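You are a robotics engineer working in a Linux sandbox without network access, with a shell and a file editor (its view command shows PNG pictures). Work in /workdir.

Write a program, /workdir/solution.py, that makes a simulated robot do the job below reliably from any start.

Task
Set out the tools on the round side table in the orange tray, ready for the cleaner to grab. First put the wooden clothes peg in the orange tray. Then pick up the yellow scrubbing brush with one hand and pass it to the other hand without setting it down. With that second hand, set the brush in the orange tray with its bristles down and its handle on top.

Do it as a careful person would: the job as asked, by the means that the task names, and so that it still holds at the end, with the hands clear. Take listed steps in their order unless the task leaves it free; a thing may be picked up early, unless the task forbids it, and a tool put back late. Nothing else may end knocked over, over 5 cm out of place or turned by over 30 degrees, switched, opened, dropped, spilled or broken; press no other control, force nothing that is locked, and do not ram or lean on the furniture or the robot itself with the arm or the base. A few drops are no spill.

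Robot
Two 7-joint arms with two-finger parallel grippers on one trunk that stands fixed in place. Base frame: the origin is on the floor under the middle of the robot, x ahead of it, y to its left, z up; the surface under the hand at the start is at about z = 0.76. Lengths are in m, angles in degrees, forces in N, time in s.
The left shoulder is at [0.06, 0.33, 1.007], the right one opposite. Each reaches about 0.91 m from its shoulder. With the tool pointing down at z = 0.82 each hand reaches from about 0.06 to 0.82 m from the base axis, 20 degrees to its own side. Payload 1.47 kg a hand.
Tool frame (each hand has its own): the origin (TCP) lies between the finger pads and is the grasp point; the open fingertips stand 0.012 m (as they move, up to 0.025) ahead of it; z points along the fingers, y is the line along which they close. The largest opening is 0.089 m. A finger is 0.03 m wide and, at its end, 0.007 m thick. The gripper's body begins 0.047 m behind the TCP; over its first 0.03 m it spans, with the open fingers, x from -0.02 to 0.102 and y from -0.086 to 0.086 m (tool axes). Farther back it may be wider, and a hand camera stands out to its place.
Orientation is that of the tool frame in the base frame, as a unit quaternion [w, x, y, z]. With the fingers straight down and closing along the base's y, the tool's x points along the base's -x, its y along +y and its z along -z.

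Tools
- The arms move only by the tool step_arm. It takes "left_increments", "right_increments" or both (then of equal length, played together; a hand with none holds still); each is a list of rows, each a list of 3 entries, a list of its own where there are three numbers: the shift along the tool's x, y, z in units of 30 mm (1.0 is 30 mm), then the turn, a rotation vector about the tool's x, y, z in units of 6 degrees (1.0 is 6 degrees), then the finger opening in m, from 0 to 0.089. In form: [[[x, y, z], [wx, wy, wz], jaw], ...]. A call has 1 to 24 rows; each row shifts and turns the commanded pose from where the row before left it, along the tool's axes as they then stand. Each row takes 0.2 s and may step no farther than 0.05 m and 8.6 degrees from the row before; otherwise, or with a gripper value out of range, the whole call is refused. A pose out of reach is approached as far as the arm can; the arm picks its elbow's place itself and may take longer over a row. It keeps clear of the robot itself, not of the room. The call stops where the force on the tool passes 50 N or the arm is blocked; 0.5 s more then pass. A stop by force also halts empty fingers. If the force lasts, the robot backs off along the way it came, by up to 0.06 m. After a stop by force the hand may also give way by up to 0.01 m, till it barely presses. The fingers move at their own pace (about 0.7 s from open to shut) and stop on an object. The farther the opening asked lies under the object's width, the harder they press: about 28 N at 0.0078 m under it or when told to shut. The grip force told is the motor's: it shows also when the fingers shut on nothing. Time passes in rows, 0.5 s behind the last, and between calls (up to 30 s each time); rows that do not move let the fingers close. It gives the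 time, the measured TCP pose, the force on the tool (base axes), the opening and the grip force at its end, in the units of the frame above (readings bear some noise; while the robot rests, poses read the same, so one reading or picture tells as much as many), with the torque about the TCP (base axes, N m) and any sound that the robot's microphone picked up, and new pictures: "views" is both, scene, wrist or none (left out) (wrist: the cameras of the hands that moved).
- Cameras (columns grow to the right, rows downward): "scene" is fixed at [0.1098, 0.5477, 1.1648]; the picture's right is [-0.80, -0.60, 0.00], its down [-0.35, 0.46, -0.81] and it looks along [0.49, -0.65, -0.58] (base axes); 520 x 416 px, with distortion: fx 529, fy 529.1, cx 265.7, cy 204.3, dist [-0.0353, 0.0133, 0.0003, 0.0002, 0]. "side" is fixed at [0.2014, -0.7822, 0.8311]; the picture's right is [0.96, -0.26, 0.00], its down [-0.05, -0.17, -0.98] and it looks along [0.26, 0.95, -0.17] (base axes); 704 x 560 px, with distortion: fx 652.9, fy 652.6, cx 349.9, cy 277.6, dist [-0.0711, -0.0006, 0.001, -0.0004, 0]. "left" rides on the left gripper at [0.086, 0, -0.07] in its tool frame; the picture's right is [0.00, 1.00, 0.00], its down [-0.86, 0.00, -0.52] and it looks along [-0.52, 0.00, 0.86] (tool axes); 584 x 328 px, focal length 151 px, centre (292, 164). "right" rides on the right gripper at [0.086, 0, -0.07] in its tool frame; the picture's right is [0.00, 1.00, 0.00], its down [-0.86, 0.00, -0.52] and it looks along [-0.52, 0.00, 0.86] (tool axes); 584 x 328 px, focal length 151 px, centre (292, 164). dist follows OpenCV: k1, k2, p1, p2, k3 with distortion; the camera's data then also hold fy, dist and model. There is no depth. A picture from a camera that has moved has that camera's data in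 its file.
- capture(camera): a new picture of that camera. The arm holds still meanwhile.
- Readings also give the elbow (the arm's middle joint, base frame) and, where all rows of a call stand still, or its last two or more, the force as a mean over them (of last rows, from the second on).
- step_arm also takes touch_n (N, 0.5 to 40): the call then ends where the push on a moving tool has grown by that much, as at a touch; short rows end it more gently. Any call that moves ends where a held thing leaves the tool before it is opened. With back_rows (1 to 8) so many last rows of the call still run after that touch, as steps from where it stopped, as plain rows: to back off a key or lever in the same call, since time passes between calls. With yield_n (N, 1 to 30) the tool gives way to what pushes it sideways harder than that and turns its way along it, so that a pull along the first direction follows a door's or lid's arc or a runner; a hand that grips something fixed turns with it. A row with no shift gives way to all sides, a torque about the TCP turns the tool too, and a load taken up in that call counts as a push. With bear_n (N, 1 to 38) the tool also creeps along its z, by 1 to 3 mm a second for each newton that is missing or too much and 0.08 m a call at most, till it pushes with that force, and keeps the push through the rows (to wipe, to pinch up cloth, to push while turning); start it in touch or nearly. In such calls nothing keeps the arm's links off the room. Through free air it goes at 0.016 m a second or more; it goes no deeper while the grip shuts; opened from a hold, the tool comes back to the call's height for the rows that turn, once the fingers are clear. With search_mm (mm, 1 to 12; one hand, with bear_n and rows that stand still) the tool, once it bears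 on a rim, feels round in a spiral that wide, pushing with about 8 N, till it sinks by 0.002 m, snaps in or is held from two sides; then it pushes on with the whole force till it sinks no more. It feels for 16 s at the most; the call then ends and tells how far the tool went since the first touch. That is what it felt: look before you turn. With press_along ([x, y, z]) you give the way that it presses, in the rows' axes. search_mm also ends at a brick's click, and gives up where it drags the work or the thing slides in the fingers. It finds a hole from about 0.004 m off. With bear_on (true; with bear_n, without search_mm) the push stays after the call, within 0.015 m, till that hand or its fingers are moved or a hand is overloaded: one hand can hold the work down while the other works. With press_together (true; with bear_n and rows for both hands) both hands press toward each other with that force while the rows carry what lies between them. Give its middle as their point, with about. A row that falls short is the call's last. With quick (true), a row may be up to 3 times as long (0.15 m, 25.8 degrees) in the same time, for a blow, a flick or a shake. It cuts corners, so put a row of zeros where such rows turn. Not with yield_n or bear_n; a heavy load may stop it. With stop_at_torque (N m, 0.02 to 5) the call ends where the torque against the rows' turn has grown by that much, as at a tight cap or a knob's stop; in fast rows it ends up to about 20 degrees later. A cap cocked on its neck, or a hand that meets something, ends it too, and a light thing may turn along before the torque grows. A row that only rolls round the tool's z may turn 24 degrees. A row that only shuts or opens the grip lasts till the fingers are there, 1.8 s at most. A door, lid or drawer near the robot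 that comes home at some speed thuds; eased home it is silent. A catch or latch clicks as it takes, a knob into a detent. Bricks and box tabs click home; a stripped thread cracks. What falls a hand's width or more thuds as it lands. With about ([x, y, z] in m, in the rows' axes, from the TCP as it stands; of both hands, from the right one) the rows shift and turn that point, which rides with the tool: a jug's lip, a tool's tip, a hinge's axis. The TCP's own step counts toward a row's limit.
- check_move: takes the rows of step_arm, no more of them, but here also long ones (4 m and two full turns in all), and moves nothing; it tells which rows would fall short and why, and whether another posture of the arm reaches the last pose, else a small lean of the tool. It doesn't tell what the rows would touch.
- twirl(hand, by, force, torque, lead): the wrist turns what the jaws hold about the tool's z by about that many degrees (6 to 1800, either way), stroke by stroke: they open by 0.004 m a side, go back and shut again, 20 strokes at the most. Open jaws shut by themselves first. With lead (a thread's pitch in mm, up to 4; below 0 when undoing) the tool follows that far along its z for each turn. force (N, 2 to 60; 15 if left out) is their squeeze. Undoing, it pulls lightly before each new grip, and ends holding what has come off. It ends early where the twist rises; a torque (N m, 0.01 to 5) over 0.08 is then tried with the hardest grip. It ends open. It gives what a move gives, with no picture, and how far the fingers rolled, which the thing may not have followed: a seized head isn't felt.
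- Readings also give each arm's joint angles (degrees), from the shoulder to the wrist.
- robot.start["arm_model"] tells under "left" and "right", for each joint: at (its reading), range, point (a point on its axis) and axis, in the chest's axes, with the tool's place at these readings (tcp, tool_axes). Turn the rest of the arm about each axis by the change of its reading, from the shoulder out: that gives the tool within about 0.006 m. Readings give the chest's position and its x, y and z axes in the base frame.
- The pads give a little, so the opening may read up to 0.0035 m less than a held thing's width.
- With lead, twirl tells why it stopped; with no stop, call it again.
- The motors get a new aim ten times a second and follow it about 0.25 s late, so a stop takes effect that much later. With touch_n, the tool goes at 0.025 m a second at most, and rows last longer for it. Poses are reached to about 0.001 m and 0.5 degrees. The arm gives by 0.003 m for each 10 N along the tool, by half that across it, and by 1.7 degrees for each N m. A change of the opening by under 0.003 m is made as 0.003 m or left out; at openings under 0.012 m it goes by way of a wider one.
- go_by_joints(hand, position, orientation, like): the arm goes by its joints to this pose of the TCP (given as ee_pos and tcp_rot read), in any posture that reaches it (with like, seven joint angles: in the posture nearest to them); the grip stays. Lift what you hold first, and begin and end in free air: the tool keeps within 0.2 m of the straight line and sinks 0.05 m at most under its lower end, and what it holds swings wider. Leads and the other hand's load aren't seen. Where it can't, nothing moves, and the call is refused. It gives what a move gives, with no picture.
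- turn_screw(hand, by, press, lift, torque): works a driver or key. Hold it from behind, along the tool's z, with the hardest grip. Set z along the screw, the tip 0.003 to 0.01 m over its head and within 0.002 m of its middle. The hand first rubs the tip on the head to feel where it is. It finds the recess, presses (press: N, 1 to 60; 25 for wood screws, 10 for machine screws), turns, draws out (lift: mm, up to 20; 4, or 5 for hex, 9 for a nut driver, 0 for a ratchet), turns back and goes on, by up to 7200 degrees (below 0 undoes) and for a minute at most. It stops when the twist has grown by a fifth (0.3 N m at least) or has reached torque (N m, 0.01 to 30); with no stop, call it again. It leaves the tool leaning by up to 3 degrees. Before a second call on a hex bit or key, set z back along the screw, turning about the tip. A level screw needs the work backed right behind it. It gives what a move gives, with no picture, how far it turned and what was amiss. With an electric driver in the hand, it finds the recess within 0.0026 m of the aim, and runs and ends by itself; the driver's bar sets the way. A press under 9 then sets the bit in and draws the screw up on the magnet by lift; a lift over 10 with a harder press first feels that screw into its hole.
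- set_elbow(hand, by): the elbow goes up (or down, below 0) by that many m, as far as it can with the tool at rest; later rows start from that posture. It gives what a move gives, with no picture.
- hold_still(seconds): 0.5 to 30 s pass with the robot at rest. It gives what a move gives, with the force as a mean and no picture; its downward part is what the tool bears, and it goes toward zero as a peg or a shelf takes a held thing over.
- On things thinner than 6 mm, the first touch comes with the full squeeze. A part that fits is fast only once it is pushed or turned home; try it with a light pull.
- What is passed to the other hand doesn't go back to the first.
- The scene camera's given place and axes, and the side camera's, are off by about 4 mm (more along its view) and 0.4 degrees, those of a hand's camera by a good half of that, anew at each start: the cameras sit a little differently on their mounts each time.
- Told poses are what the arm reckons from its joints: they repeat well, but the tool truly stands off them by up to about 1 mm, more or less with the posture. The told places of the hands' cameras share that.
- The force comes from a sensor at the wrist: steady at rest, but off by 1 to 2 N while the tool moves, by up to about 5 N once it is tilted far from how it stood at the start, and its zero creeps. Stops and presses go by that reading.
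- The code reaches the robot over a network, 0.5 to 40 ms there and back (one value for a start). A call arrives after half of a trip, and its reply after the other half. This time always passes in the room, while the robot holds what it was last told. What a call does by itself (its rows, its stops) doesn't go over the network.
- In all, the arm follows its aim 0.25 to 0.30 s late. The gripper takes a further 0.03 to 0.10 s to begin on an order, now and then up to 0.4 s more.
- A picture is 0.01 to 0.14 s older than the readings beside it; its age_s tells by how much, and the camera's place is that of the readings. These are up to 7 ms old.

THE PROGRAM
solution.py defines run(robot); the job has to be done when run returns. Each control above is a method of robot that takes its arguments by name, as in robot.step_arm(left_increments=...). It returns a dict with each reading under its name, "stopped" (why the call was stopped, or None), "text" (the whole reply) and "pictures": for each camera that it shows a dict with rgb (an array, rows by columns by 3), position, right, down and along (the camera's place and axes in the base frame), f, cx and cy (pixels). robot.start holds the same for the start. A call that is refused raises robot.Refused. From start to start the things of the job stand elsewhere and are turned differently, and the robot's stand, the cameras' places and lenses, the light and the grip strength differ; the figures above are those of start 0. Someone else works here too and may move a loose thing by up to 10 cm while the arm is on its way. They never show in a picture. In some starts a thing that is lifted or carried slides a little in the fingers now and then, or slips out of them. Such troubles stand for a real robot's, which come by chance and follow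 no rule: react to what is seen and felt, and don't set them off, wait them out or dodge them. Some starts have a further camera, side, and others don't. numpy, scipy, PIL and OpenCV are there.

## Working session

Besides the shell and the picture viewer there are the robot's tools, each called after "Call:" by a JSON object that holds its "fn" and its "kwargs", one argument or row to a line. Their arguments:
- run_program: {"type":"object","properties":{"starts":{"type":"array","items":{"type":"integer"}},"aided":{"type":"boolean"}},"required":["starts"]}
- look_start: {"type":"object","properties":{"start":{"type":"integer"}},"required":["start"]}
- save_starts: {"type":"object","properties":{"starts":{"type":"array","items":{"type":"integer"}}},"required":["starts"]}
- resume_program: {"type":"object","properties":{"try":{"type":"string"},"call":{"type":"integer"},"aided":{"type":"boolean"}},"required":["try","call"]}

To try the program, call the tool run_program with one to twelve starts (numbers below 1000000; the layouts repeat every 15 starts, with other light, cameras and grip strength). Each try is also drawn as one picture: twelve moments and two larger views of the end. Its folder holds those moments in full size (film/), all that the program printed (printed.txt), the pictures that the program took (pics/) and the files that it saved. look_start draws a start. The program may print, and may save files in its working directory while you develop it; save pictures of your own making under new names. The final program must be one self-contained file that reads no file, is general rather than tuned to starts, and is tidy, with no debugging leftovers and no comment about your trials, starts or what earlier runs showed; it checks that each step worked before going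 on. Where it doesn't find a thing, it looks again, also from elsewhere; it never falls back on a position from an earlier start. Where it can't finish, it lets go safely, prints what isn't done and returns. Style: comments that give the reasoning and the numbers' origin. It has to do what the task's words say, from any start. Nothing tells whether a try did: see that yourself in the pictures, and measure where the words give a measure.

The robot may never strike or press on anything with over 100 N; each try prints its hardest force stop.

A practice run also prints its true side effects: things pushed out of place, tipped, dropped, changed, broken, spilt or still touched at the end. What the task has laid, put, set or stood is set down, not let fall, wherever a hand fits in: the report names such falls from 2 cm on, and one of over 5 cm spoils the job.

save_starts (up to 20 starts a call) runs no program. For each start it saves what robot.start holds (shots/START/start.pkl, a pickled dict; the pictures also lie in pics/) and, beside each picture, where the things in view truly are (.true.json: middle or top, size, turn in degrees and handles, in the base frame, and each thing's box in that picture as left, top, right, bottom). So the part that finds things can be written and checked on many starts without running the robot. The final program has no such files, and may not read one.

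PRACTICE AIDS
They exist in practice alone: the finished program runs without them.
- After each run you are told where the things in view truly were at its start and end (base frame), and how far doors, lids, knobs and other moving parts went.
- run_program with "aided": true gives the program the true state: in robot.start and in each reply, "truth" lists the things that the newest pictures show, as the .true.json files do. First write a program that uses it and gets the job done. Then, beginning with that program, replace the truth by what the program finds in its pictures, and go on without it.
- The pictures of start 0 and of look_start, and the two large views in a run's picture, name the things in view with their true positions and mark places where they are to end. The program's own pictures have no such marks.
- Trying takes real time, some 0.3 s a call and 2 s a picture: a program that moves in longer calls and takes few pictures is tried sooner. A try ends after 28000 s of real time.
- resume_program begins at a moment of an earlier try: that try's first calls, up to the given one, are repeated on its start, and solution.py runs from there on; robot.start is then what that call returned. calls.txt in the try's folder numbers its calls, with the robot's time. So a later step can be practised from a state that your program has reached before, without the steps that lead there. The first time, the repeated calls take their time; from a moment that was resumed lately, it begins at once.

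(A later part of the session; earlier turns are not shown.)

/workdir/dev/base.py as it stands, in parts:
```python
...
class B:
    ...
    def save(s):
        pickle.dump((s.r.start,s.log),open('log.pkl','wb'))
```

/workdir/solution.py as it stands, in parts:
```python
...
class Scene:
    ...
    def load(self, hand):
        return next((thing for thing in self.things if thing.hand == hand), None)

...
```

```bash
cd /workdir && cmp solution.py dev/final_v3.py && python3 - <<'EOF'
from PIL import Image,ImageDraw
import glob,json,numpy as np
ds=sorted(glob.glob('runs/036_*'))
im=Image.new('RGB',(6*200,2*200+2*200))
def crop(f,P,half):
    j=json.load(open(f[:-4]+'.json'));I=Image.open(f).convert('RGB')
    q=np.array([j['right'],j['down'],j['along']])@(np.array(P)-j['position']);u,v=j['cx']+j['f']*q[0]/q[2],j['cy']+j['f']*q[1]/q[2]
    h=half*j['f']/q[2];return I.crop((int(u-h),int(v-h),int(u+h),int(v+h))).resize((200,200),Image.LANCZOS)
trays=[(.59,.103),(.658,.176),(.626,.137),(.589,.175),(.597,.096),(.566,.128),(.565,.128),(.635,.129),(.643,.12),(.59,.103),(.594,.099),(.664,.1)]
for k,(d,t) in enumerate(zip(ds,trays)):
    f=sorted(glob.glob(d+'/pics/*_left.png'))[-1]
    c=crop(f,(*t,.55),.16);ImageDraw.Draw(c).text((3,3),d[13:],fill='white');im.paste(c,(k%6*200,k//6*200))
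for k,f in enumerate(sorted(glob.glob('runs/036_start71206/pics/*_left.png'))[2:8]):
    c=crop(f,(.424,.013,.526),.11);ImageDraw.Draw(c).text((3,3),'71206 '+f[-12:-4],fill='red');im.paste(c,(k*200,400))
fs=sorted(glob.glob('runs/036_start77211/film/*'))
for k,f in enumerate(fs[4:10]):
    c=Image.open(f).convert('RGB').resize((200,200));ImageDraw.Draw(c).text((3,3),f.split('/')[-1],fill='red');im.paste(c,(k*200,600))
im.save('dev/m3.png')
EOF
```

```text
(no output)
```

View /workdir/dev/m3.png

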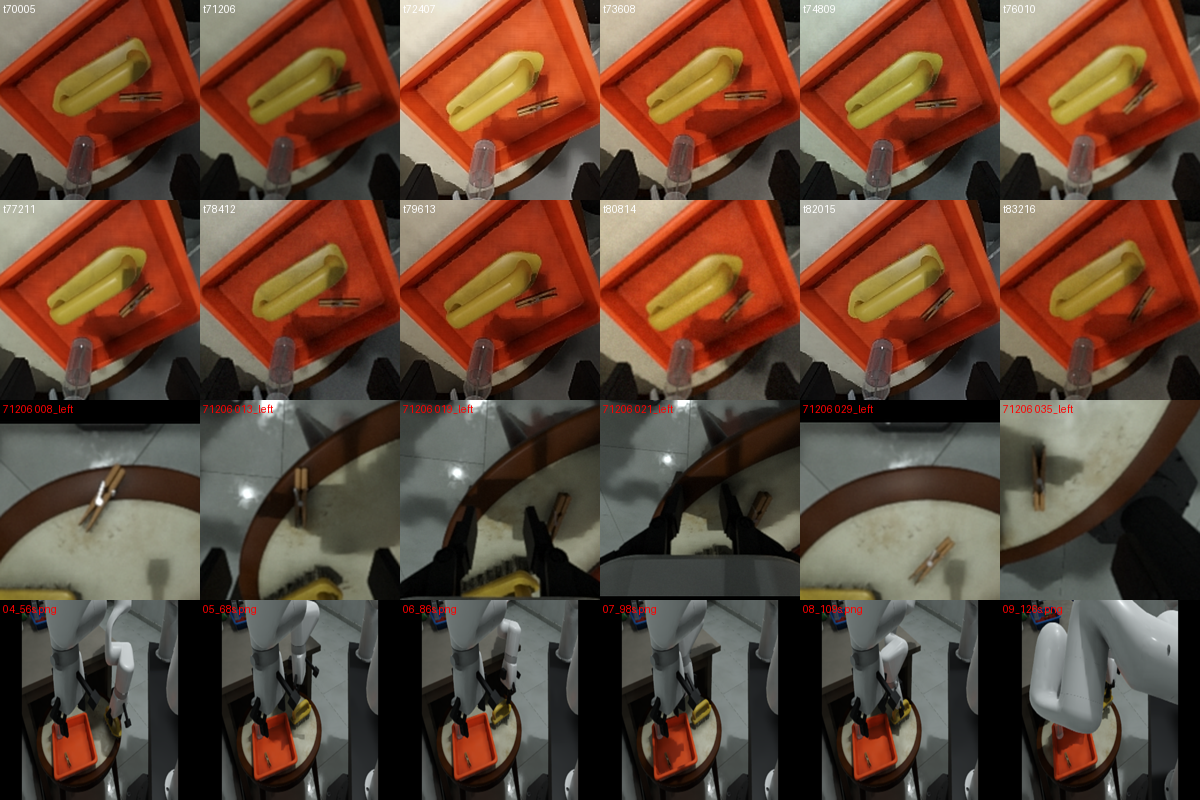

